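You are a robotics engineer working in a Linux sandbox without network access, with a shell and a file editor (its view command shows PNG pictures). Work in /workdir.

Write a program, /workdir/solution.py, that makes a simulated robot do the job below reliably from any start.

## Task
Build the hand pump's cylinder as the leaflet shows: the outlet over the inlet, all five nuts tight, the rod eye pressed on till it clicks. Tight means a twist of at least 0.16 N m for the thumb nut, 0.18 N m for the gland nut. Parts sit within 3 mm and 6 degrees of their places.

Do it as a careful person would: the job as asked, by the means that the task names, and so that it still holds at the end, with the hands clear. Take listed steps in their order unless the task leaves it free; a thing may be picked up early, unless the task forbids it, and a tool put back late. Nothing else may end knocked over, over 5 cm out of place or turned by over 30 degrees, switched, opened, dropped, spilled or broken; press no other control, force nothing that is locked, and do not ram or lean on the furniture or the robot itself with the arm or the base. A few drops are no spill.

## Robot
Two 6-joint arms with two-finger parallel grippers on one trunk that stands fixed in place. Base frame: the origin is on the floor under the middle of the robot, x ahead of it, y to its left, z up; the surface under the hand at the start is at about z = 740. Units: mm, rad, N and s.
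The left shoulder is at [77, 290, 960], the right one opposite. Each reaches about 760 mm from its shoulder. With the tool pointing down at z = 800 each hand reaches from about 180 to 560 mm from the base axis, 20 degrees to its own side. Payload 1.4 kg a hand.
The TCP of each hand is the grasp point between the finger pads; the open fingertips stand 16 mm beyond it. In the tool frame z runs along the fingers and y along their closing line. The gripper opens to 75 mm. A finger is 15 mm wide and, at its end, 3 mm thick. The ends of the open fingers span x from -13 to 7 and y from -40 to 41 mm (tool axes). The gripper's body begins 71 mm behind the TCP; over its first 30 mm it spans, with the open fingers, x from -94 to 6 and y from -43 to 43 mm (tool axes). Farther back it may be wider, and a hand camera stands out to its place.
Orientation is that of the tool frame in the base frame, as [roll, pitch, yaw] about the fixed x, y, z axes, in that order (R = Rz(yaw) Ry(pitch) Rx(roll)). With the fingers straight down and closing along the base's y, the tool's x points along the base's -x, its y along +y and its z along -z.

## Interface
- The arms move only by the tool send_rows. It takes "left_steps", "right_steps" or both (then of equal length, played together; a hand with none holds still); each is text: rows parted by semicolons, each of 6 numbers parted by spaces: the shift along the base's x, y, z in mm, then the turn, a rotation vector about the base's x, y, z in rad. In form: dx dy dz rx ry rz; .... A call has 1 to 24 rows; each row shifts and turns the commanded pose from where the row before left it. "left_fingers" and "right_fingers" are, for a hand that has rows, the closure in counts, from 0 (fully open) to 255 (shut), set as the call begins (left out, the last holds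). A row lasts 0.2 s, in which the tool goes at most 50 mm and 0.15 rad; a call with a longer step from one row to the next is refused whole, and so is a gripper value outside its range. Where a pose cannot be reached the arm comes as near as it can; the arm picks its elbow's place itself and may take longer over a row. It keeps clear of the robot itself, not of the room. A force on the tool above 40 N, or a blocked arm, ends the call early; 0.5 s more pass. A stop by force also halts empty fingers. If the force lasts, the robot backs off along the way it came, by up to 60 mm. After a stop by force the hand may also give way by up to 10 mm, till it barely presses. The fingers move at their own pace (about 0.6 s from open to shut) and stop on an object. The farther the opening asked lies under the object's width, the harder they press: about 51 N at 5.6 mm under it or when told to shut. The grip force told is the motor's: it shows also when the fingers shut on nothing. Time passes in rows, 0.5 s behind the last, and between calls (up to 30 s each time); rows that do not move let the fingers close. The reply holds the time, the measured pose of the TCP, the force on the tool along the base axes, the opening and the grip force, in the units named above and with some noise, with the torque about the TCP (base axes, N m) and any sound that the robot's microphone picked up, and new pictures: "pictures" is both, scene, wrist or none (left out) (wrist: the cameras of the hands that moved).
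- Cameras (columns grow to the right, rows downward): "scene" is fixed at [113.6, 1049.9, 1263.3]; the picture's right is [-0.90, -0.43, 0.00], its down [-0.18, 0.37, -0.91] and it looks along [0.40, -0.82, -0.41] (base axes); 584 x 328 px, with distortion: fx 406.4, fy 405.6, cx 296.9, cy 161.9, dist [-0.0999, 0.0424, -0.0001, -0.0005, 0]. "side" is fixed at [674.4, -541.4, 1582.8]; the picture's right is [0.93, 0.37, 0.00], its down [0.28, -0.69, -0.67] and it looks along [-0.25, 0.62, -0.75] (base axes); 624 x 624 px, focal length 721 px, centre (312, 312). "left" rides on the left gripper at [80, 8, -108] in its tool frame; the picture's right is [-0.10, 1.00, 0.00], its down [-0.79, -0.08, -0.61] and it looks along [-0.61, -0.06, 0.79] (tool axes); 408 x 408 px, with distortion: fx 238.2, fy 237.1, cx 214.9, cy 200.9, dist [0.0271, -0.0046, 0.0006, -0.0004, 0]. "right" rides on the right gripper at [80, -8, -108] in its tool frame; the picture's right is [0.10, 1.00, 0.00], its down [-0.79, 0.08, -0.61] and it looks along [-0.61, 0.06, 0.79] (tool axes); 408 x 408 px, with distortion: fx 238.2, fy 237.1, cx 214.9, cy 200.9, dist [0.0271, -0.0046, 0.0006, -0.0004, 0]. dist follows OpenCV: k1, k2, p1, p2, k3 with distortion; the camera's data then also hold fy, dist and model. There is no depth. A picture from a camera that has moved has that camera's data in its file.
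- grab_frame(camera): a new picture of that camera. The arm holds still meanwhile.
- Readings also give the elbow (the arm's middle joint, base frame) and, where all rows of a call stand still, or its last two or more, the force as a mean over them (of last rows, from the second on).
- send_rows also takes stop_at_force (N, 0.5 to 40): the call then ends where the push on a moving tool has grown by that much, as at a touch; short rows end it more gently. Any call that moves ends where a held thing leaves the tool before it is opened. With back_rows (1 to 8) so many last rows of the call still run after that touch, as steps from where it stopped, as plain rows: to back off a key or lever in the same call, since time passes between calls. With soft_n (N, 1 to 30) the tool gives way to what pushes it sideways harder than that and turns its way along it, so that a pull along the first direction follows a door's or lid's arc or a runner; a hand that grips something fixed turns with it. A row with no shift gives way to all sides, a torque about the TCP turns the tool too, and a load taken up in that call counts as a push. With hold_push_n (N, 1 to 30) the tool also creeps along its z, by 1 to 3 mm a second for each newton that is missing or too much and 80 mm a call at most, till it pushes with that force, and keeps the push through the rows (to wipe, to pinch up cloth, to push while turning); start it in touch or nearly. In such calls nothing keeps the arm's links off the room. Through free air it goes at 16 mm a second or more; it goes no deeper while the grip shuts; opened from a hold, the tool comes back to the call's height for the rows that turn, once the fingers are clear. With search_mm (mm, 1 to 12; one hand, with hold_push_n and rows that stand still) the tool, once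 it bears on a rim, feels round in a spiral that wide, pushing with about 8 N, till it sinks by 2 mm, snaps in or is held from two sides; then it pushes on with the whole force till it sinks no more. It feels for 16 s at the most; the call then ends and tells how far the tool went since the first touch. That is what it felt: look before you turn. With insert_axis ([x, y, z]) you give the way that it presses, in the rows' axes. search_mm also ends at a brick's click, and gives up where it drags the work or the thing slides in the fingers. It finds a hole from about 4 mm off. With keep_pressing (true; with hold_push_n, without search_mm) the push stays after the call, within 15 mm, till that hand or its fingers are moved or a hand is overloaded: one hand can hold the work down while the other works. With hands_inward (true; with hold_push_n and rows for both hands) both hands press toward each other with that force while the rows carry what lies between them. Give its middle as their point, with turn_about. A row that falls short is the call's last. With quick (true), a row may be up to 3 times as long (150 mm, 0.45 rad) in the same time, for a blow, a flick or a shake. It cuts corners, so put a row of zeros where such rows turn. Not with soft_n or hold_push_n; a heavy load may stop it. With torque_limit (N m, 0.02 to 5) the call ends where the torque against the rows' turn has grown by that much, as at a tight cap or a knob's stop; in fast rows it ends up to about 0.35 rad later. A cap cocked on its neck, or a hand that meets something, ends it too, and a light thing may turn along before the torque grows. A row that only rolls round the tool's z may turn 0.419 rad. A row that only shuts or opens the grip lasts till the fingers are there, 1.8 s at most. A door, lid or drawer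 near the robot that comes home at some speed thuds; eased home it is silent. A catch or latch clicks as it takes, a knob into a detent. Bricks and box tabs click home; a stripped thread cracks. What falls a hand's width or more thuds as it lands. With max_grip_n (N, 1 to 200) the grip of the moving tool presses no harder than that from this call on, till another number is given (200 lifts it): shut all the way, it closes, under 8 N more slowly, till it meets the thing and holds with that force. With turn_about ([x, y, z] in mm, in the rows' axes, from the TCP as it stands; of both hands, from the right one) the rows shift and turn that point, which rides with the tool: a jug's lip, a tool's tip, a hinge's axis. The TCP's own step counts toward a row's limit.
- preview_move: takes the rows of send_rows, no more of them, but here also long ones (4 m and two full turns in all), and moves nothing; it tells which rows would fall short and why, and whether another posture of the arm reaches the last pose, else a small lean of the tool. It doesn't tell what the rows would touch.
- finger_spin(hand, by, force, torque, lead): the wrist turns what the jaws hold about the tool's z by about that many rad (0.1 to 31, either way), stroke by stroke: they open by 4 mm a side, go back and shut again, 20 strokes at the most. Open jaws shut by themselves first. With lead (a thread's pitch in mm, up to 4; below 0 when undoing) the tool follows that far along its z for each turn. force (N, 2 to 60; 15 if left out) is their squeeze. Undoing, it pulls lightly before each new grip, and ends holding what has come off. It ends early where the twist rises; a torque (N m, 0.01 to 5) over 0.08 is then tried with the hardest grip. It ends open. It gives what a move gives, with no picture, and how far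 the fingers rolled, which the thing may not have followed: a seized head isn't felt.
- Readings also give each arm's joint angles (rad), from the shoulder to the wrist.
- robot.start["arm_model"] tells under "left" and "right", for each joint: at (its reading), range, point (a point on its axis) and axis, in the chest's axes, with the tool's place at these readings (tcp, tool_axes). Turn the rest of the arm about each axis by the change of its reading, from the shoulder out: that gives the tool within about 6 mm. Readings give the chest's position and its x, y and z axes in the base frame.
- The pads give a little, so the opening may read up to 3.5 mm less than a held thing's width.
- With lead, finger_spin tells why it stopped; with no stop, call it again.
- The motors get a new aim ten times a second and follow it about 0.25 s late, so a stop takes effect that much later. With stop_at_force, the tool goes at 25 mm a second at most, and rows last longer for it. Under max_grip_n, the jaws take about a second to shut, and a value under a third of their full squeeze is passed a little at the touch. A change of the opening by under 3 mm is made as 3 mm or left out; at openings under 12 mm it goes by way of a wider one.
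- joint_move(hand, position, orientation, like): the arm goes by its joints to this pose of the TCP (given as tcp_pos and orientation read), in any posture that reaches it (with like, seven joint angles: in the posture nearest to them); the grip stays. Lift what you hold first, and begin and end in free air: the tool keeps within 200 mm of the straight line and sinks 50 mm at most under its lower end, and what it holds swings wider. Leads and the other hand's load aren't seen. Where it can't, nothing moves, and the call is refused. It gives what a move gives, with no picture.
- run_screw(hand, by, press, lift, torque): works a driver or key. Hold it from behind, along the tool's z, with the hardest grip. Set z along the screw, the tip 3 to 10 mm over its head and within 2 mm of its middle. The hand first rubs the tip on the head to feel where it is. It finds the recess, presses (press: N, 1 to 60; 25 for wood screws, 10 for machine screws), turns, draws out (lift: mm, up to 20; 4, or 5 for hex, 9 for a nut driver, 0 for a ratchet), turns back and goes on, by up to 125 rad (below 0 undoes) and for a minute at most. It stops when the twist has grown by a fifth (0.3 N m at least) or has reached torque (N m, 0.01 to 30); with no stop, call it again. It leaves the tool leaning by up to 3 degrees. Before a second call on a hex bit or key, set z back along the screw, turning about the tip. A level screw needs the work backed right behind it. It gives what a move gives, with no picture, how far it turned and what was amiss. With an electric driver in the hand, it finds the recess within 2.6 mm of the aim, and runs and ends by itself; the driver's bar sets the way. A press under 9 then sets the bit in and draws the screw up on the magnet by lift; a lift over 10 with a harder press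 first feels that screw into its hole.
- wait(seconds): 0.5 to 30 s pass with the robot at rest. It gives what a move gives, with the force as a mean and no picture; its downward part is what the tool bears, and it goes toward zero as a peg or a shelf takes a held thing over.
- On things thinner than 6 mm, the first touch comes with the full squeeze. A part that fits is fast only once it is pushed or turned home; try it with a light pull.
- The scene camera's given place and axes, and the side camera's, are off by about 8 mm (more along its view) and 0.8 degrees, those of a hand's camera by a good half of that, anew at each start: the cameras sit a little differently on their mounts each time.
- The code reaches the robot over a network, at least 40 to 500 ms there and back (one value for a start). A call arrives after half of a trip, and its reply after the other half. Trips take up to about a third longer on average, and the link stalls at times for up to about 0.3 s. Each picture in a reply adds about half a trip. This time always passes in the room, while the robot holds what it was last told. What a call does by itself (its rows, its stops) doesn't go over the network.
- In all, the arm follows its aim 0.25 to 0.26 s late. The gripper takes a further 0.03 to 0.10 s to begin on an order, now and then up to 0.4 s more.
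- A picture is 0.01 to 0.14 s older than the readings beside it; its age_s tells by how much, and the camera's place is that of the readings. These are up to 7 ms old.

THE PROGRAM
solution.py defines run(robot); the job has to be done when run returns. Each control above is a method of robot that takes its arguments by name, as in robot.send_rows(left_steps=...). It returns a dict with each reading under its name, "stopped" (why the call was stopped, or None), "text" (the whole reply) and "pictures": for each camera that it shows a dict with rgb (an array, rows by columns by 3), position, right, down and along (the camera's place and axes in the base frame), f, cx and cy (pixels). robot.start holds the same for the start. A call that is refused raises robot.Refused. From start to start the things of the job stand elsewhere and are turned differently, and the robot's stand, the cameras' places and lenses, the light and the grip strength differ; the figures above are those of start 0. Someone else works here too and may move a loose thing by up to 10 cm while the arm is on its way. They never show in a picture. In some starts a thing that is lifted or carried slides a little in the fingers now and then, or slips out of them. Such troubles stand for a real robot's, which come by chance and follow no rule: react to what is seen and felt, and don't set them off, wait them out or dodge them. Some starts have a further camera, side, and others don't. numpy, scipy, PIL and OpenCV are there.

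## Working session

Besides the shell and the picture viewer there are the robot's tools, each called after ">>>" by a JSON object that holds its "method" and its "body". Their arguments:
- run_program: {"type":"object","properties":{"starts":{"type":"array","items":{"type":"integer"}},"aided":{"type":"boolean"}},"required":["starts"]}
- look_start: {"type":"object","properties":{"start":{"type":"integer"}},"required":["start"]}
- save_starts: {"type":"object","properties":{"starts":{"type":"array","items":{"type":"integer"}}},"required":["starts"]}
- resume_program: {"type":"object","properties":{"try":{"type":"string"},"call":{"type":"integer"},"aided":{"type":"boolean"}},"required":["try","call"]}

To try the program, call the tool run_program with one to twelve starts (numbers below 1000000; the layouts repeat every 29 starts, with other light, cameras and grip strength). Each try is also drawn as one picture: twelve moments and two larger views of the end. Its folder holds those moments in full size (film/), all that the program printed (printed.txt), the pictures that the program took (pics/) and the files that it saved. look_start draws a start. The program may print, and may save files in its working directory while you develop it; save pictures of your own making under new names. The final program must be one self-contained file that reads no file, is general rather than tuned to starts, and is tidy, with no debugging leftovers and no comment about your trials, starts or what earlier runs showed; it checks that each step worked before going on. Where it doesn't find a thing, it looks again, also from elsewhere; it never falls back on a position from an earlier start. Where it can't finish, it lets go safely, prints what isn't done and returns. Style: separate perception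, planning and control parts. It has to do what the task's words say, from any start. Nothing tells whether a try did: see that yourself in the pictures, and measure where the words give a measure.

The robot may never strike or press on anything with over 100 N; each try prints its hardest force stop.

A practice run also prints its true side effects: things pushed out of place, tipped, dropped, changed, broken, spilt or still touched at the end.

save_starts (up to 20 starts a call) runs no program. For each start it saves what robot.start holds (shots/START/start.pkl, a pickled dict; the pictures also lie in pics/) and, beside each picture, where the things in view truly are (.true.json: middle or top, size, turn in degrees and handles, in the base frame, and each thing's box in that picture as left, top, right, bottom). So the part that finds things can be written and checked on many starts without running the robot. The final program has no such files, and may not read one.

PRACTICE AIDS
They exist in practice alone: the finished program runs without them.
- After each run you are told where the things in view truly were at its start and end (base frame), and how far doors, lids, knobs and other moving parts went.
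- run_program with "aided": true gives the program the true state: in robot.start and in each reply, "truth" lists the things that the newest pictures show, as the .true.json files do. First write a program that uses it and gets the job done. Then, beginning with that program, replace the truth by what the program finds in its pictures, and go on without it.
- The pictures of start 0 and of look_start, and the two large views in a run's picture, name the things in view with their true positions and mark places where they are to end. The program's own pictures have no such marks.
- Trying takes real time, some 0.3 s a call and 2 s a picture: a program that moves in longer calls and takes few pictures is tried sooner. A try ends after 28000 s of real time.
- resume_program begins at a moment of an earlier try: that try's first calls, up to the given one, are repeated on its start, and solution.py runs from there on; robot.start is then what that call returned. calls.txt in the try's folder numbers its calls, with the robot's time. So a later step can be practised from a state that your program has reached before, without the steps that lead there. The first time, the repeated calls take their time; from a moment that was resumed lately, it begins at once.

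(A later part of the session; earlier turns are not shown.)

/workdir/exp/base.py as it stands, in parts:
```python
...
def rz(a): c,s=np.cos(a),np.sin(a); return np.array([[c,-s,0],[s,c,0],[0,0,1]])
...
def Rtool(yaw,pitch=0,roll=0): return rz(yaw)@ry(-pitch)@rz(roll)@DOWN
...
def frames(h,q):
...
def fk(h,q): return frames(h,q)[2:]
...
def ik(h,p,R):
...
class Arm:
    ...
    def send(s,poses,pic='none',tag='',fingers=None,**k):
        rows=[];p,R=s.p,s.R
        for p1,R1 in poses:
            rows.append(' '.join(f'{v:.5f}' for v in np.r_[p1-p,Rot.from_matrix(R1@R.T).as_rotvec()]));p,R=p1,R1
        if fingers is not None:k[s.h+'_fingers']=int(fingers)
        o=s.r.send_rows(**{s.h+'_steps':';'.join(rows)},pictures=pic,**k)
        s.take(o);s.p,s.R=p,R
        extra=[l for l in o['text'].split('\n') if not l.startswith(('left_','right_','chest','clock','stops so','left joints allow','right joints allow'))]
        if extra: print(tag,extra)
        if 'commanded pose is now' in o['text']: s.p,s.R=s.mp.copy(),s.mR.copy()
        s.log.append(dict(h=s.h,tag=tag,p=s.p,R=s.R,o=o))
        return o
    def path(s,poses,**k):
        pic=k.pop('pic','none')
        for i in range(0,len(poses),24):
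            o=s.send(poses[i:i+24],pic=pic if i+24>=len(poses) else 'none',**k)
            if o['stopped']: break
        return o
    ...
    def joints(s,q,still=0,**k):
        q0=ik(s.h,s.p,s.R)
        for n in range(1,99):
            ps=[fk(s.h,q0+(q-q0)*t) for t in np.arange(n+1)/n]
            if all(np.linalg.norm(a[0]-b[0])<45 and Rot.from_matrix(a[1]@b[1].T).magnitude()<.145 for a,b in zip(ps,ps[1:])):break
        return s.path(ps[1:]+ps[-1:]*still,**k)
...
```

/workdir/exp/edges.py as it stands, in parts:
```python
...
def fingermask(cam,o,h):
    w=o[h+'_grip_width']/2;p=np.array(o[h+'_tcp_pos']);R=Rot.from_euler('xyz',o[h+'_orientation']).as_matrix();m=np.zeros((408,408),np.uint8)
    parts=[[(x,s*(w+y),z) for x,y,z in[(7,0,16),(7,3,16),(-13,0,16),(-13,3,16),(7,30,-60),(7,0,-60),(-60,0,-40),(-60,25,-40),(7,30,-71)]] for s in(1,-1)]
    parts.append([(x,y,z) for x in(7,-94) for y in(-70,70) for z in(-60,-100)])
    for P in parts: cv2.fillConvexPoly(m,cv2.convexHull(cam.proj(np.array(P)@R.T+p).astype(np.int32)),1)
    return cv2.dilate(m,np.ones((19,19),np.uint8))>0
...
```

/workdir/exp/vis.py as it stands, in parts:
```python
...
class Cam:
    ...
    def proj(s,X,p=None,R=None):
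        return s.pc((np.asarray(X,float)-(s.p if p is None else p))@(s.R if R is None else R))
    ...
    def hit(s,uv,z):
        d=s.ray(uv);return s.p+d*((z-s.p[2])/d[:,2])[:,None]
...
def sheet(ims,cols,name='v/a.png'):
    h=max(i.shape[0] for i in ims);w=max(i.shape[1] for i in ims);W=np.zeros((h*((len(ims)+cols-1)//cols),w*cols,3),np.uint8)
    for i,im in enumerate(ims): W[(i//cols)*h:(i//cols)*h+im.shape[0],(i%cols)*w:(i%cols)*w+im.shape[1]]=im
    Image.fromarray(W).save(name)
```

```bash
cd /workdir && cat > exp/e6.py <<'EOF'
import sys; sys.path.insert(0,'exp')
from edges import *
for s in (0,4):
    L=pickle.load(open(f'runs/006_start{s}/log.pkl','rb'))['log']
    def rd(e):
        c=Cam(e['o']['pictures']['left']);m=np.array([79.2,7.8,-108.2]);M=Rot.from_rotvec([-0.4965,-0.5472,1.6017]).as_matrix()
        R=c.R@M.T;return c,ik('left',c.p-R@m,R)
    for j in range(6):
        E=L[24*j:24*j+25];c0,q0=rd(E[0]);g0=cv2.cvtColor(c0.rgb,cv2.COLOR_RGB2GRAY);mask=~fingermask(c0,E[0]['o'],'left')
        pts=cv2.goodFeaturesToTrack(g0,60,.03,6,mask=mask.astype(np.uint8));X=c0.hit(pts[:,0],760)
        P,A,_,_=frames('left',q0);rows=[]
        for e in E[1:]:
            c,q=rd(e);g=cv2.cvtColor(c.rgb,cv2.COLOR_RGB2GRAY);p1,st,_=cv2.calcOpticalFlowPyrLK(g0,g,pts,None,winSize=(15,15))
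            Rj=Rot.from_rotvec(A[j]*.01).as_matrix();d=(c0.proj(X,P[j]+Rj@(c0.p-P[j]),Rj@c0.R)-c0.proj(X))/10
            fl=(p1-pts)[:,0];t=np.median((fl*d).sum(1)/(d*d).sum(1))
            rows.append([(ik('left',e['p'],e['R'])-q0)[j]*1e3,(q-q0)[j]*1e3,t])
        rows=np.array(rows);print('J',j+1)
        for r in rows.T: print('  ',' '.join(f'{v:5.1f}' for v in r))
EOF
python exp/e6.py
```

```text
J 1
     1.5   3.0   4.5   6.0   7.5   9.0  10.5  12.0  13.5  15.0  16.5  15.0  13.5  12.0  10.5   9.0   7.5   6.0   4.5   3.0   1.5  -0.0  -1.5  -3.0
     1.2   2.4   3.3   4.6   5.7   5.8   5.8   6.1   6.6   6.7   9.7   9.5   9.5   9.4   7.9   7.0   7.4   5.7   4.6   3.1   3.2   3.0   3.0   2.2
     1.1   1.0   1.1   1.1   1.1   1.1   1.2   1.2   1.1   1.1   4.1   4.3   4.3   4.3   4.3   4.3   4.3   4.4   4.7   4.8   4.8   4.8   4.7   4.3
J 2
    12.2  16.2  20.2  24.2  28.2  32.2  36.2  40.2  44.2  48.2  52.2  48.2  44.2  40.2  36.2  32.2  28.2  24.2  20.2  16.2  12.2   8.2   4.2   0.2
     0.3   0.4   1.0   4.6   4.4  16.8  17.1  17.1  21.6  23.4  33.5  33.4  35.1  34.8  35.1  34.6  34.3  34.0  33.8  33.5  33.4  33.4  33.3  33.1
     0.2  -0.2   0.2   3.7   4.0  18.5  18.6  18.6  21.5  23.6  35.5  35.9  38.3  38.2  38.2  38.3  38.0  38.0  38.2  38.1  38.1  38.2  38.3  37.8
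J 3
     1.6   5.6   9.6  13.6  17.6  21.6  25.6  29.6  33.6  37.6  41.6  37.6  33.6  29.6  25.6  21.6  17.6  13.6   9.6   5.6   1.6  -2.4  -6.4 -10.4
    -0.3   1.7   2.0   1.5   8.7  12.6  12.0  24.5  33.6  34.1  33.0  33.6  34.0  33.4  34.4  27.8  28.0  27.8  28.4  18.6   8.6   7.7   6.6   2.4
    -0.6  -4.2  -4.1  -4.6  -1.0   2.4   2.2  15.4  23.8  23.9  24.0  24.1  23.6  23.3  23.8  18.3  18.8  17.7  18.1   6.8  -3.0  -2.3  -6.4  -9.8
J 4
     3.0   6.0   9.0  12.0  15.0  18.0  21.0  24.0  27.0  30.0  33.0  30.0  27.0  24.0  21.0  18.0  15.0  12.0   9.0   6.0   3.0   0.0  -3.0  -6.0
     0.1   0.5   1.5   4.9   6.1   6.9   7.3   9.6  10.6  24.1  25.2  25.2  25.9  25.5  25.5  25.5  23.4  23.4  17.4  16.4  16.5  13.4  12.1  -0.7
    -4.6  -3.7  -3.0   0.3   1.0   1.7   1.1   2.9   4.9  17.3  19.2  19.3  17.8  17.2  17.4  17.5  16.8  16.9   9.1   9.5   2.3   1.1  -0.5 -11.7
J 5
     8.9  11.9  14.9  17.9  20.9  23.9  26.9  29.9  32.9  35.9  38.9  35.9  32.9  29.9  26.9  23.9  20.9  17.9  14.9  11.9   8.9   5.9   2.9  -0.1
    -0.0   0.0   0.0   8.9   9.4   9.4  16.0  18.4  18.6  18.7  26.1  26.8  26.9  25.3  25.3  25.3  24.2  23.8  23.4  22.8  22.8  16.7  16.3  10.8
    -0.0  -0.0  -0.0   8.7   9.0   9.1  15.0  18.4  18.5  18.6  26.8  27.7  27.9  27.8  28.0  28.0  28.4  28.8  28.7  28.9  28.8  22.2  21.9  16.3
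J 6
    -1.4   1.6   4.6   7.6  10.6  13.6  16.6  19.6  22.6  25.6  28.6  25.6  22.6  19.6  16.6  13.6  10.6   7.6   4.6   1.6  -1.4  -4.4  -7.4 -10.4
    -0.2   0.4   0.7   0.7   0.7   2.9   4.4   4.4   8.1   9.3  12.8  12.9  12.9  12.6  12.5  12.1  11.7  12.0  12.0  10.9  10.6  10.6   6.3   2.8
    -1.4  -1.0  -1.6  -1.6  -1.5  -0.0   1.9   1.3   3.8   5.2   8.9   9.2   9.4   9.3   9.5   9.4   9.3   9.4   9.5   9.5   9.3   9.2   4.9   1.4
J 1
     2.9   4.4   5.9   7.4   8.9  10.4  11.9  13.4  14.9  16.4  17.9  16.4  14.9  13.4  11.9  10.4   8.9   7.4   5.9   4.4   2.9   1.4  -0.1  -1.6
    -0.6  -0.3  -0.0   0.3   0.3   3.8   3.8   3.8   6.3   6.3   9.4   9.4   9.4   9.4   8.6   8.6   8.0   6.1   5.5   5.2   4.9   4.1   4.1   1.9
     0.4   0.2   0.6   0.4   0.3   3.2   4.6   4.2   6.0   8.0   9.6  11.1  10.2  10.1  10.6  10.3  11.5  10.6  10.5  10.4  10.2  10.3  11.3   8.2
J 2
    18.2  22.2  26.2  30.2  34.2  38.2  42.2  46.2  50.2  54.2  58.2  54.2  50.2  46.2  42.2  38.2  34.2  30.2  26.2  22.2  18.2  14.2  10.2   6.2
     0.6   0.4   6.7   6.4  12.1  16.8  22.2  22.8  23.6  26.3  34.3  34.1  33.7  33.8  33.6  33.7  34.1  33.6  33.1  33.4  32.2  32.5  31.8  31.6
    -4.4  -4.3   1.5   1.5   6.9  12.5  17.1  18.5  19.4  16.7  26.3  26.5  26.3  26.3  26.2  26.6  24.4  24.0  24.2  24.2  23.7  23.9  24.2  23.6
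J 3
    -7.5  -3.5   0.5   4.5   8.5  12.5  16.5  20.5  24.5  28.5  32.5  28.5  24.5  20.5  16.5  12.5   8.5   4.5   0.5  -3.5  -7.5 -11.5 -15.5 -19.5
    -0.9  -0.2   1.6   1.5   0.6   0.5   3.2   9.3  20.0  19.4  20.5  21.0  21.0  20.5  21.5  20.6  20.7  20.0  11.0  11.2   7.5   0.7   1.3  -4.4
    -1.1  -1.6  -3.5  -3.4  -2.4  -2.3  -0.9   3.8  14.8  15.1  15.0  16.1  16.2  16.1  16.1  15.9  15.9  16.3   6.7   6.9   4.1  -3.0  -2.9  -6.3
J 4
     2.4   5.4   8.4  11.4  14.4  17.4  20.4  23.4  26.4  29.4  32.4  29.4  26.4  23.4  20.4  17.4  14.4  11.4   8.4   5.4   2.4  -0.6  -3.6  -6.6
    -0.7  -0.6   0.4   0.4   2.6   6.4   6.8  14.4  13.5  18.3  18.7  19.9  19.5  19.6  17.7  18.1  17.0  16.3  16.9  16.3   8.7   7.4   7.5  -0.5
    -1.3  -1.3  -1.6  -1.6  -1.3   4.9   4.3  11.1  11.4  14.1  14.4  15.8  15.2  15.0  15.0  14.2  11.7  11.4   6.9   6.2  -0.6  -1.6  -1.1  -8.6
J 5
     5.4   8.4  11.4  14.4  17.4  20.4  23.4  26.4  29.4  32.4  35.4  32.4  29.4  26.4  23.4  20.4  17.4  14.4  11.4   8.4   5.4   2.4  -0.6  -3.6
    -0.0   1.9   1.9   3.6   3.9  11.7  13.7  13.9  14.0  24.5  24.9  24.9  24.9  23.8  23.7  23.6  21.8  21.8  21.8  14.1  13.0  12.9   5.4   3.5
     0.0  -0.0  -0.4   1.0   1.4   9.6  11.9  12.1  13.3  23.8  24.1  24.4  24.2  24.2  24.1  24.2  24.3  24.2  24.0  16.3  15.1  15.3   8.5   6.2
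J 6
     1.8   4.8   7.8  10.8  13.8  16.8  19.8  22.8  25.8  28.8  31.8  28.8  25.8  22.8  19.8  16.8  13.8  10.8   7.8   4.8   1.8  -1.2  -4.2  -7.2
     0.0   0.9   0.9   0.9   3.9   5.4   5.4   9.8  10.5  15.0  18.7  20.5  20.5  19.4  19.4  19.4  19.1  16.7  16.5  16.5  16.5   7.4   5.8   4.3
    -0.5  -1.4  -1.4  -1.2  -1.5  -0.9  -1.0   3.7  -1.8   9.6  11.7 -14.1  11.7  12.9  15.0  13.6  14.2   9.2  11.7   4.1   9.1  -0.7  -3.4  -2.3
```

```bash
cd /workdir && cat > exp/rep.py <<'EOF'
def run(robot):
    log=[];a=Arm(robot,'left',log);rng=np.random.default_rng(0)
    hd=-.5;p=np.array([60+370*np.cos(hd),300+370*np.sin(hd),960])
    q=ik('left',p,Rtool(hd,0));a.joints(q,still=2)
    F=lambda q:fk('left',q)
    def rep(name,f,n=8):
        E=[];P=[]
        for k in range(n):
            f();E.append((ik('left',a.mp,a.mR)-q)*1e3);P.append((a.mp-p)@rz(hd))
        print(name,np.mean(E,0).round(1),np.std(E,0).round(1),np.mean(P,0).round(1),np.std(P,0).round(2))
    D=np.array([.03,.05,-.05,.05,.05,.05])
    def app(n,k=1,still=0):
        a.path([F(q-k*D*t) for t in (.5,1,1)]+[F(q-k*D*(1-t)) for t in np.arange(1,n+1)/n]+[F(q)]*still)
    rep('zero',lambda:a.send([F(q)]))
    for n in (1,2,4,10): rep(f'app{n}',lambda:app(n))
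    rep('app2 still',lambda:app(2,1,3))
    for n in (2,10): rep(f'back{n}',lambda:app(n,-1))
    A=np.array([.014,.03,-.03,.022,.022,.02])
    def dith(n,hold,lo=0,k=1):
        a.path([F(q+rng.normal(size=6)*.015)]*2)
        a.path([F(q+A*k*(-1)**i*(1-(1-lo)*i/n)) for i in range(n) for _ in range(hold)]+[F(q)])
    rep('d12x1',lambda:dith(12,1))
    rep('d22x1',lambda:dith(22,1))
    rep('d11x2',lambda:dith(11,2))
    rep('d22x1 lo',lambda:dith(22,1,.4))
    rep('d22x1 k1.5',lambda:dith(22,1,.3,1.5))
    rep('d6x1 k1.5',lambda:dith(6,1,.3,1.5))
EOF
cat exp/base.py exp/rep.py > solution.py
```

```text
(no output)
```

>>> {"method": "run_program", "body": {"starts": [0,4]}}

```text
start 0: the program ran to its end; ended at 405 s after 161 calls; force stops 0; side effects: none; picture: runs/007_start0/film.png
truly, at the start (base frame, mm): valve ball middle [638.0, 112.0, 749.0], turned -70.0 degrees; barrel seal middle [531.0, -42.0, 762.0], turned 0.0 degrees; clear barrel middle [494.0, 402.0, 797.0], turned -146.0 degrees; pump piston middle [616.0, 47.0, 821.0], turned -174.0 degrees; valve disc middle [532.0, -127.0, 762.0], turned 0.0 degrees; cylinder head middle [338.0, 382.0, 757.0], turned 146.0 degrees; gland seal middle [471.0, -27.0, 762.0], turned 0.0 degrees; rubber buffer middle [706.0, -151.0, 745.0], turned 75.0 degrees; thumb nut middle [353.0, -60.0, 747.0], turned -4.0 degrees; thumb nut middle [345.0, -239.0, 747.0], turned -176.0 degrees; thumb nut middle [482.0, -219.0, 759.0], turned 160.0 degrees; thumb nut middle [357.0, 100.0, 747.0], turned -175.0 degrees; gland nut middle [415.0, -265.0, 748.0], turned 58.0 degrees; rod eye middle [401.0, -175.0, 761.0], turned 140.0 degrees; cylinder foot middle [494.0, 121.0, 824.0], turned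 -90.0 degrees; parts board middle [472.0, -112.0, 752.0], turned -90.0 degrees
truly, at the end (base frame, mm): valve ball middle [638.0, 112.0, 749.0], turned -70.0 degrees; barrel seal middle [531.0, -42.0, 762.0], turned 0.0 degrees; clear barrel middle [494.0, 402.0, 797.0], turned -146.0 degrees; pump piston middle [616.0, 47.0, 821.0], turned -174.0 degrees; valve disc middle [532.0, -127.0, 762.0], turned 0.0 degrees; cylinder head middle [338.0, 382.0, 757.0], turned 146.0 degrees; gland seal middle [471.0, -27.0, 762.0], turned 0.0 degrees; rubber buffer middle [706.0, -151.0, 745.0], turned 75.0 degrees; thumb nut middle [353.0, -60.0, 747.0], turned -4.0 degrees; thumb nut middle [345.0, -239.0, 747.0], turned -176.0 degrees; thumb nut middle [482.0, -219.0, 759.0], turned 160.0 degrees; thumb nut middle [357.0, 100.0, 747.0], turned -175.0 degrees; gland nut middle [415.0, -265.0, 748.0], turned 58.0 degrees; rod eye middle [401.0, -175.0, 761.0], turned 140.0 degrees; cylinder foot middle [494.0, 121.0, 824.0], turned -90.0 degrees; parts board middle [472.0, -112.0, 752.0], turned -90.0 degrees
zero [  8.5 -24.6  30.  -21.5  -6.4  14.9] [0. 0. 0. 0. 0. 0.] [-1.6 -4.9  1.4] [0. 0. 0.]
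app1 [ -6.2 -17.8  11.6 -14.2 -14.3 -17.4] [1.5 3.5 7.4 3.4 1.7 2.3] [0.8 0.7 3.2] [1.   0.61 1.98]
app2 [ -7.  -17.4  10.6 -11.  -13.9 -16.6] [2.2 2.9 3.7 2.4 1.4 2.5] [0.3 1.  3.4] [0.51 0.68 0.98]
app4 [ -6.8 -17.4  12.7 -12.8 -13.4 -15. ] [1.8 2.1 4.2 1.9 2.4 2.2] [0.3 1.  2.9] [0.67 0.51 0.74]
app10 [ -7.8 -16.6   4.5  -6.5 -11.7 -14.4] [1.1 1.8 3.4 1.7 1.3 2.5] [0.5 1.6 4.6] [0.55 0.4  0.74]
app2 still [ -9.2 -13.4  -3.6  -3.2 -10.6 -14.3] [1.5 1.4 3.7 2.8 1.5 2. ] [1.5 2.3 5.3] [0.79 0.53 0.87]
back2 [  5.6  33.6 -25.7  19.3  16.8  12.2] [1.3 4.  6.9 3.5 2.2 2.4] [ 1.   0.2 -5.6] [0.86 0.49 1.46]
back10 [  5.8  30.1 -23.8  17.9  14.4  12. ] [1.8 1.8 3.2 2.7 2.  2.1] [ 0.9 -0.3 -4.8] [0.28 0.64 0.85]
d12x1 [-1.5  8.7  2.   1.1  2.3  3.2] [3.2 3.3 7.7 4.5 2.6 1.5] [-0.7  0.8 -3.4] [0.82 1.06 1.06]
d22x1 [-2.7  2.2 13.1 -7.2  1.5 -0.8] [2.6 3.1 3.2 2.  1.3 1.8] [-1.2  1.3 -3.8] [0.33 0.84 0.78]
d11x2 [ -3.7 -11.3  21.  -10.6   1.2  -5. ] [1.6 4.6 5.5 3.5 0.9 1.6] [-2.2  1.8 -0.9] [0.43 0.63 1.04]
d22x1 lo [ -4.2 -15.6  29.1 -16.7   0.7  -7.3] [1.7 1.5 3.4 3.1 2.6 2.1] [-2.5  2.  -1.3] [0.5  0.84 1.15]
d22x1 k1.5 [ -3.9 -19.2  38.  -22.5   1.8  -6.1] [1.4 1.8 2.5 2.  1.2 1.8] [-3.1  2.  -2.2] [0.37 0.5  1.01]
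d6x1 k1.5 [  0.4 -10.4  39.3 -24.4   4.7  -1.9] [1.6 3.4 3.5 2.6 2.  1.7] [-3.   0.7 -5.6] [0.53 0.47 1.07]

start 4: the program ran to its end; ended at 384 s after 161 calls; force stops 0; side effects: none; picture: runs/007_start4/film.png
truly, at the start (base frame, mm): valve ball middle [384.0, -120.0, 749.0], turned -14.0 degrees; barrel seal middle [536.0, 57.0, 762.0], turned 10.0 degrees; clear barrel middle [319.0, 309.0, 797.0], turned -166.0 degrees; pump piston middle [492.0, 474.0, 821.0], turned 106.0 degrees; valve disc middle [553.0, -26.0, 762.0], turned 10.0 degrees; cylinder head middle [344.0, 465.0, 757.0], turned -45.0 degrees; gland seal middle [474.0, 61.0, 762.0], turned 10.0 degrees; rubber buffer middle [553.0, 218.0, 745.0], turned 103.0 degrees; thumb nut middle [601.0, -164.0, 747.0], turned 8.0 degrees; thumb nut middle [534.0, -185.0, 747.0], turned -146.0 degrees; thumb nut middle [344.0, 30.0, 747.0], turned 71.0 degrees; thumb nut middle [393.0, 97.0, 747.0], turned -90.0 degrees; gland nut middle [624.0, 70.0, 748.0], turned 138.0 degrees; rod eye middle [483.0, 21.0, 761.0], turned -39.0 degrees; cylinder foot middle [470.0, 210.0, 824.0], turned -80.0 degrees; parts board middle [492.0, -22.0, 752.0], turned -80.0 degrees
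truly, at the end (base frame, mm): valve ball middle [384.0, -120.0, 749.0], turned -14.0 degrees; barrel seal middle [536.0, 57.0, 762.0], turned 10.0 degrees; clear barrel middle [319.0, 309.0, 797.0], turned -166.0 degrees; pump piston middle [492.0, 474.0, 821.0], turned 106.0 degrees; valve disc middle [553.0, -26.0, 762.0], turned 10.0 degrees; cylinder head middle [344.0, 465.0, 757.0], turned -45.0 degrees; gland seal middle [474.0, 61.0, 762.0], turned 10.0 degrees; rubber buffer middle [553.0, 218.0, 745.0], turned 103.0 degrees; thumb nut middle [601.0, -164.0, 747.0], turned 8.0 degrees; thumb nut middle [534.0, -185.0, 747.0], turned -146.0 degrees; thumb nut middle [344.0, 30.0, 747.0], turned 71.0 degrees; thumb nut middle [393.0, 97.0, 747.0], turned -90.0 degrees; gland nut middle [624.0, 70.0, 748.0], turned 138.0 degrees; rod eye middle [483.0, 21.0, 761.0], turned -39.0 degrees; cylinder foot middle [470.0, 210.0, 824.0], turned -80.0 degrees; parts board middle [492.0, -22.0, 752.0], turned -80.0 degrees
zero [ 3.  -9.4 10.8  3.5 -5.7 12.4] [0. 0. 0. 0. 0. 0.] [-3.3 -2.6  1.2] [0. 0. 0.]
app1 [ -4.8 -19.5  18.9 -16.7 -12.3 -16.8] [1.5 1.2 3.4 1.3 1.5 1.8] [-0.2  0.5  2.2] [0.52 0.39 0.72]
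app2 [ -3.6 -17.6  12.1 -11.9  -9.1 -12.6] [0.9 1.6 2.7 1.7 1.5 2. ] [0.1 0.4 3.1] [0.58 0.31 0.86]
app4 [ -6.9 -16.9   9.   -8.6 -11.7 -14.6] [1.3 1.6 3.4 2.  1.1 2.3] [0.  1.2 3.7] [0.34 0.36 0.71]
app10 [ -8.2 -15.3   5.4  -7.  -10.1 -13.8] [0.6 2.4 6.1 3.6 1.  1.5] [0.5 2.  3.9] [0.58 0.21 0.67]
app2 still [ -6.1 -14.1   0.3  -4.7  -6.3 -13.2] [1.2 1.1 3.2 2.2 0.8 2.1] [1.  1.8 4.7] [0.45 0.43 0.56]
back2 [  3.2  30.9 -25.3  17.8  14.6  10.8] [0.7 0.9 4.7 2.5 1.6 2.8] [ 1.3  0.8 -4.8] [0.59 0.18 0.95]
back10 [  5.6  28.3 -21.9  17.8  14.1   9.3] [0.8 1.7 3.9 3.5 0.9 1.2] [ 0.5 -0.2 -4.6] [0.52 0.3  0.69]
d12x1 [-0.6  9.8 -0.5  1.4  2.2  2. ] [1.6 1.4 3.3 3.6 2.3 1.1] [-0.2  0.5 -3.2] [0.55 0.59 0.5 ]
d22x1 [-2.3  3.1 17.7 -9.6  0.4 -1.7] [2.1 2.6 5.5 3.1 1.7 1.5] [-1.7  1.  -5.2] [1.09 0.7  0.37]
d11x2 [ -3.5 -10.7  24.8 -13.3  -0.4  -5.9] [0.7 1.5 1.2 1.  1.  1.1] [-2.3  1.5 -2. ] [0.17 0.25 0.54]
d22x1 lo [ -4.  -13.1  31.3 -18.6   1.2  -7.4] [1.4 0.9 5.4 2.7 1.5 2.4] [-2.6  2.  -2.8] [1.04 0.58 1.17]
d22x1 k1.5 [ -2.9 -16.7  38.5 -22.    3.   -7.2] [1.3 1.4 1.9 2.  0.9 1.5] [-3.3  1.9 -3.1] [0.29 0.5  0.6 ]
d6x1 k1.5 [  1.  -13.   40.9 -24.5   4.4  -2.6] [1.2 2.9 2.8 2.2 1.4 1.3] [-3.3  0.5 -5. ] [0.36 0.27 1.02]
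```

```bash
cd /workdir && sed -n '1,3p;40,42p;150,151p' runs/007_start0/calls.txt | cut -c1-400; python - <<'EOF'
import pickle
L=pickle.load(open('runs/006_start0/log.pkl','rb'))['log']
print(L[5]['o']['text'])
print({k:v for k,v in L[5]['o'].items() if k not in('text','pictures','truth')})
EOF
cat > exp/rep.py <<'EOF'
def run(robot):
    log=[];a=Arm(robot,'left',log);rng=np.random.default_rng(0)
    hd=-.5;p=np.array([60+370*np.cos(hd),300+370*np.sin(hd),960])
    q=ik('left',p,Rtool(hd,0));a.joints(q,still=2)
    F=lambda q:fk('left',q)
    def show(n): print(n,((ik('left',a.mp,a.mR)-ik('left',a.p,a.R))*1e3).round(0),(a.mp-a.p).round(1))
    for k in range(4):
        a.path([(a.p+[0,.04*(i+1),0],rz(.0004*(i+1))@a.R) for i in range(120)]);show('tiny')
    D=np.array([.03,.05,-.05,.05,.05,.05])
    def app(n,k=1,still=0):
        a.path([F(q-k*D*t) for t in (.5,1,1)]+[F(q-k*D*(1-t)) for t in np.arange(1,n+1)/n]+[F(q)]*still)
    for st in (0,0,0,3,3,3,0,0,0,8,8,0,0): app(2,1,st);show(f'app still{st}')
    for k in range(4): a.send([F(q)]*5);show('zero')
    A=np.array([.014,.03,-.03,.022,.022,.02])
    for k in range(5):
        a.path([F(q+A*1.5*(-1)**i*(1-.7*i/22)) for i in range(22)]+[F(q)]);show('dith')
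    for st in (0,0,0): app(2,1,st);show(f'app still{st}')
EOF
cat exp/base.py exp/rep.py > solution.py
```

```text
1 1.9 s send_rows
2 2.8 s send_rows
3 3.7 s send_rows
40 75.6 s send_rows
41 79.0 s send_rows
42 81.3 s send_rows
150 386.9 s send_rows
151 389.1 s send_rows
clock: 6.9
left_tcp_pos: [400.9, 155.6, 951.8]
left_orientation: [-3.134, 0.009, 2.751]
left_force: [-2.4, 0.4, 0.2]
left_wrist_torque: [-0.01, -0.02, 0.02]
left_grip_width: 75.1
left_gripper_force: 0.1
left_joint angles: [0.396, 0.559, 0.0, 1.218, 1.354, 1.564, 0.007]
left_elbow: [206.9, 237.9, 1184.2]
right_tcp_pos: [300.4, -141.5, 969.5]
right_orientation: [3.135, -0.005, -3.131]
right_force: [-0.6, 0.4, 0.6]
right_wrist_torque: [0.01, 0.03, 0.02]
right_grip_width: 75.1
right_gripper_force: 0.1
right_joint angles: [0.506, 0.206, 0.0, 1.641, 1.297, 1.562, 0.496]
right_elbow: [125.1, -264.0, 1218.1]
left joints allow a turn about the tool's z of: [2.094, -2.094]
chest position: [-0.0, -0.0, 960.0]
chest axes: [[1.0, 0.0, 0.0], [0.0, 1.0, 0.0], [0.0, 0.0, 1.0]]
{'stopped': None, 'clock': 6.9, 'left_tcp_pos': [400.9, 155.6, 951.8], 'left_orientation': [-3.134, 0.009, 2.751], 'left_force': [-2.4, 0.4, 0.2], 'left_wrist_torque': [-0.01, -0.02, 0.02], 'left_grip_width': 75.1, 'left_gripper_force': 0.1, 'left_joint angles': [0.396, 0.559, 0.0, 1.218, 1.354, 1.564, 0.007], 'left_elbow': [206.9, 237.9, 1184.2], 'right_tcp_pos': [300.4, -141.5, 969.5], 'right_orientation': [3.135, -0.005, -3.131], 'right_force': [-0.6, 0.4, 0.6], 'right_wrist_torque': [0.01, 0.03, 0.02], 'right_grip_width': 75.1, 'right_gripper_force': 0.1, 'right_joint angles': [0.506, 0.206, 0.0, 1.641, 1.297, 1.562, 0.496], 'right_elbow': [125.1, -264.0, 1218.1], "left joints allow a turn about the tool's z of": [2.094, -2.094], 'chest position':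 [-0.0, -0.0, 960.0], 'chest axes': [[1.0, 0.0, 0.0], [0.0, 1.0, 0.0], [0.0, 0.0, 1.0]]}
```

>>> {"method": "run_program", "body": {"starts": [0], "aided": true}}

```text
start 0: the program crashed; ended at 112 s after 22 calls; force stops 0; side effects: none; picture: runs/008_start0/film.png
truly, at the start (base frame, mm): valve ball middle [638.0, 112.0, 749.0], turned -70.0 degrees; barrel seal middle [531.0, -42.0, 762.0], turned 0.0 degrees; clear barrel middle [494.0, 402.0, 797.0], turned -146.0 degrees; pump piston middle [616.0, 47.0, 821.0], turned -174.0 degrees; valve disc middle [532.0, -127.0, 762.0], turned 0.0 degrees; cylinder head middle [338.0, 382.0, 757.0], turned 146.0 degrees; gland seal middle [471.0, -27.0, 762.0], turned 0.0 degrees; rubber buffer middle [706.0, -151.0, 745.0], turned 75.0 degrees; thumb nut middle [353.0, -60.0, 747.0], turned -4.0 degrees; thumb nut middle [345.0, -239.0, 747.0], turned -176.0 degrees; thumb nut middle [482.0, -219.0, 759.0], turned 160.0 degrees; thumb nut middle [357.0, 100.0, 747.0], turned -175.0 degrees; gland nut middle [415.0, -265.0, 748.0], turned 58.0 degrees; rod eye middle [401.0, -175.0, 761.0], turned 140.0 degrees; cylinder foot middle [494.0, 121.0, 824.0], turned -90.0 degrees; parts board middle [472.0, -112.0, 752.0], turned -90.0 degrees
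truly, at the end (base frame, mm): valve ball middle [638.0, 112.0, 749.0], turned -70.0 degrees; barrel seal middle [531.0, -42.0, 762.0], turned 0.0 degrees; clear barrel middle [494.0, 402.0, 797.0], turned -146.0 degrees; pump piston middle [616.0, 47.0, 821.0], turned -174.0 degrees; valve disc middle [532.0, -127.0, 762.0], turned 0.0 degrees; cylinder head middle [338.0, 382.0, 757.0], turned 146.0 degrees; gland seal middle [471.0, -27.0, 762.0], turned 0.0 degrees; rubber buffer middle [706.0, -151.0, 745.0], turned 75.0 degrees; thumb nut middle [353.0, -60.0, 747.0], turned -4.0 degrees; thumb nut middle [345.0, -239.0, 747.0], turned -176.0 degrees; thumb nut middle [482.0, -219.0, 759.0], turned 160.0 degrees; thumb nut middle [357.0, 100.0, 747.0], turned -175.0 degrees; gland nut middle [415.0, -265.0, 748.0], turned 58.0 degrees; rod eye middle [401.0, -175.0, 761.0], turned 140.0 degrees; cylinder foot middle [494.0, 121.0, 824.0], turned -90.0 degrees; parts board middle [472.0, -112.0, 752.0], turned -90.0 degrees
tiny [ 16.  -1. -15.   5.  -8.  -6.] [-1.5 -7.   3.6]
tiny [ 27.  10. -32.   9. -10.  -2.] [ -1.1 -12.4   3.6]
tiny [ 38.  19. -46.  14.  -9.   3.] [ -1.2 -16.9   3.5]
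tiny [ 49.  30. -61.  21.  -9.   6.] [ -1.1 -21.4   3.3]
Traceback (most recent call last):
  File "solution.py", line 81, in run
    for st in (0,0,0,3,3,3,0,0,0,8,8,0,0): app(2,1,st);show(f'app still{st}')
                                           ~~~^^^^^^^^
  File "solution.py", line 80, in app
    a.path([F(q-k*D*t) for t in (.5,1,1)]+[F(q-k*D*(1-t)) for t in np.arange(1,n+1)/n]+[F(q)]*still)
    ~~~~~~^^^^^^^^^^^^^^^^^^^^^^^^^^^^^^^^^^^^^^^^^^^^^^^^^^^^^^^^^^^^^^^^^^^^^^^^^^^^^^^^^^^^^^^^^^
  File "solution.py", line 56, in path
    o=s.send(poses[i:i+24],pic=pic if i+24>=len(poses) else 'none',**k)
  File "solution.py", line 46, in send
    o=s.r.send_rows(**{s.h+'_steps':';'.join(rows)},pictures=pic,**k)
Refused: row 1 steps farther than a row can; nothing moved
```

```bash
cd /workdir && python - <<'EOF'
s=open('exp/base.py').read()
s=s.replace("""            rows.append(' '.join(f'{v:.5f}' for v in np.r_[p1-p,Rot.from_matrix(R1@R.T).as_rotvec()]));p,R=p1,R1""",
"""            d=np.round(p1-p,1);w=np.radians(np.round(Rot.from_matrix(R1@R.T).as_rotvec(degrees=True),2))
            rows.append(' '.join(f'{v:.7f}' for v in np.r_[d,w]));p,R=p+d,Rot.from_rotvec(w).as_matrix()@R""")
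open('exp/base.py','w').write(s)
s=open('exp/rep.py').read()
s=s.replace("""    for k in range(4):
        a.path([(a.p+[0,.04*(i+1),0],rz(.0004*(i+1))@a.R) for i in range(120)]);show('tiny')
""","")
s=s.replace("(0,0,0,3,3,3,0,0,0,8,8,0,0)","(0,0,0,3,3,3,0,0,8,8)").replace("range(4): a.send","range(1): a.send")
s+='''    def rep(name,f,n=8):
        E=[];P=[]
        for k in range(n):
            f();E.append((ik('left',a.mp,a.mR)-q)*1e3);P.append((a.mp-p)@rz(hd))
        print(name,np.mean(E,0).round(1),np.std(E,0).round(1),np.mean(P,0).round(1),np.std(P,0).round(2))
    for n in (1,2,6): rep(f'app{n}',lambda:app(n))
    rep('back2',lambda:app(2,-1))
    def dith(n,hold,lo=0,k=1):
        a.path([F(q+rng.normal(size=6)*.015)]*2+[F(q+A*k*(-1)**i*(1-(1-lo)*i/n)) for i in range(n) for _ in range(hold)]+[F(q)])
    rep('d12x1',lambda:dith(12,1))
    rep('d20x1',lambda:dith(20,1,.3,1.2))
    rep('d10x2',lambda:dith(10,2,.3))
    rep('d6x1',lambda:dith(6,1,.3,1.5))
    rep('app2',lambda:app(2))
'''
open('exp/rep.py','w').write(s)
EOF
cat exp/base.py exp/rep.py > solution.py
```

```text
(no output)
```

>>> {"method": "run_program", "body": {"starts": [0], "aided": true}}

```text
start 0: the program ran to its end; ended at 267 s after 92 calls; force stops 0; side effects: none; picture: runs/009_start0/film.png
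truly, at the start (base frame, mm): valve ball middle [638.0, 112.0, 749.0], turned -70.0 degrees; barrel seal middle [531.0, -42.0, 762.0], turned 0.0 degrees; clear barrel middle [494.0, 402.0, 797.0], turned -146.0 degrees; pump piston middle [616.0, 47.0, 821.0], turned -174.0 degrees; valve disc middle [532.0, -127.0, 762.0], turned 0.0 degrees; cylinder head middle [338.0, 382.0, 757.0], turned 146.0 degrees; gland seal middle [471.0, -27.0, 762.0], turned 0.0 degrees; rubber buffer middle [706.0, -151.0, 745.0], turned 75.0 degrees; thumb nut middle [353.0, -60.0, 747.0], turned -4.0 degrees; thumb nut middle [345.0, -239.0, 747.0], turned -176.0 degrees; thumb nut middle [482.0, -219.0, 759.0], turned 160.0 degrees; thumb nut middle [357.0, 100.0, 747.0], turned -175.0 degrees; gland nut middle [415.0, -265.0, 748.0], turned 58.0 degrees; rod eye middle [401.0, -175.0, 761.0], turned 140.0 degrees; cylinder foot middle [494.0, 121.0, 824.0], turned -90.0 degrees; parts board middle [472.0, -112.0, 752.0], turned -90.0 degrees
truly, at the end (base frame, mm): valve ball middle [638.0, 112.0, 749.0], turned -70.0 degrees; barrel seal middle [531.0, -42.0, 762.0], turned 0.0 degrees; clear barrel middle [494.0, 402.0, 797.0], turned -146.0 degrees; pump piston middle [616.0, 47.0, 821.0], turned -174.0 degrees; valve disc middle [532.0, -127.0, 762.0], turned 0.0 degrees; cylinder head middle [338.0, 382.0, 757.0], turned 146.0 degrees; gland seal middle [471.0, -27.0, 762.0], turned 0.0 degrees; rubber buffer middle [706.0, -151.0, 745.0], turned 75.0 degrees; thumb nut middle [353.0, -60.0, 747.0], turned -4.0 degrees; thumb nut middle [345.0, -239.0, 747.0], turned -176.0 degrees; thumb nut middle [482.0, -219.0, 759.0], turned 160.0 degrees; thumb nut middle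 [357.0, 100.0, 747.0], turned -175.0 degrees; gland nut middle [415.0, -265.0, 748.0], turned 58.0 degrees; rod eye middle [401.0, -175.0, 761.0], turned 140.0 degrees; cylinder foot middle [494.0, 121.0, 824.0], turned -90.0 degrees; parts board middle [472.0, -112.0, 752.0], turned -90.0 degrees
app still0 [ -5. -20.  13. -12. -14. -12.] [-0.1  0.   3.8]
app still0 [ -6. -21.  26. -20. -16. -15.] [-0.7  0.5  1.2]
app still0 [ -5. -21.  20. -17. -13. -11.] [-0.2  0.5  2.5]
app still3 [ -5. -20.  15.  -7.  -9.  -8.] [-1.   1.6  3.6]
app still3 [ -4. -19.  15. -10. -14. -13.] [-1.1  0.2  3.2]
app still3 [ -6. -20.  23. -13. -14.  -8.] [-1.6  1.1  1.5]
app still0 [ -8. -19.  30. -20. -14. -14.] [-1.   1.9 -0.3]
app still0 [ -7. -20.  20. -17. -18. -19.] [-0.   0.7  1.9]
app still8 [ -7. -20.  13.  -7. -11. -14.] [-0.4  2.   4.1]
app still8 [ -9. -12.   2.  -4. -13. -13.] [1.2 1.3 3.7]
zero [ -9. -12.   2.  -4. -13. -13.] [1.2 1.3 3.7]
dith [-3.  5.  3. -1. -1. -3.] [ 0.3  1.3 -2.5]
dith [-2.  3.  4. -2. -0. -1.] [-0.1  0.7 -1.9]
dith [-0.  3.  6.  0.  1. -1.] [-1.2  0.8 -2.2]
dith [-2.  4.  1.  1.  1. -2.] [ 0.1  0.8 -1.4]
dith [-0.  2. 10. -5. -0. -1.] [-0.8  0.6 -3. ]
app still0 [ -6. -22.  13. -14. -14. -17.] [0.7 0.2 4.2]
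app still0 [ -7. -18.  26. -19. -16. -15.] [-0.9  1.  -0. ]
app still0 [ -9. -19.  20. -15. -13. -17.] [0.2 2.1 1.7]
app1 [ -7.7 -18.4  17.4 -17.6 -15.5 -16.9] [1.5 1.4 6.5 2.5 1.2 1.8] [0.3 1.  2.1] [1.22 0.45 1.89]
app2 [ -6.  -18.8  15.5 -14.9 -14.8 -16.3] [2.  0.8 5.1 3.7 1.9 3. ] [0.1 0.5 2.7] [0.51 0.62 1.22]
app6 [ -6.1 -21.3  20.3 -13.2 -14.2 -13.9] [1.5 1.9 3.2 2.3 1.3 2.4] [-1.4  0.5  2.6] [0.38 0.56 0.83]
back2 [  6.2  28.6 -14.1  15.4  15.   14.9] [1.  2.2 6.8 4.1 1.5 1.9] [-0.6 -0.5 -6.4] [0.64 0.51 1.34]
d12x1 [ 1.4 14.   0.2  0.4  1.9  3.8] [2.8 2.3 2.4 2.5 1.6 1.8] [-0.2 -0.4 -4.9] [0.35 0.95 0.74]
d20x1 [ 0.2  7.4  5.6 -3.2  0.7  1. ] [2.6 1.9 3.  1.5 1.  1.7] [-0.5  0.  -3.9] [0.5  1.04 0.54]
d10x2 [ 0.2  3.9  3.2 -0.4  0.4 -0.6] [1.5 2.5 3.5 2.2 1.1 1.7] [-0.6  0.  -2. ] [0.38 0.54 1.  ]
d6x1 [ 1.3  6.6  5.2 -1.2  0.8 -0.7] [1.9 1.2 4.  1.8 1.4 2.3] [-0.9 -0.3 -3.4] [0.58 0.84 0.91]
app2 [ -8.1 -17.5  14.  -13.7 -15.6 -16.5] [2.4 2.2 7.2 4.  2.4 3.1] [0.2 1.1 2.7] [0.9  0.85 1.64]
```

```bash
cd /workdir && python - <<'EOF'
import sys; sys.path.insert(0,'exp')
from vis import *
ims=[]
for s in range(24):
    o=pickle.load(open(f'shots/{s}/start.pkl','rb'))
    ims.append(cv2.resize(o['pictures']['right' if s%2 else 'left']['rgb'],(272,272),interpolation=cv2.INTER_AREA))
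sheet(ims,6)
L=pickle.load(open('runs/004_start4/log.pkl','rb'))['log']
ims=[p['rgb'] for e in L for k,p in e['o']['pictures'].items()]
print(len(ims));sheet(ims[1::4][:12],4,'v/b.png')
EOF
```

```text
44
```

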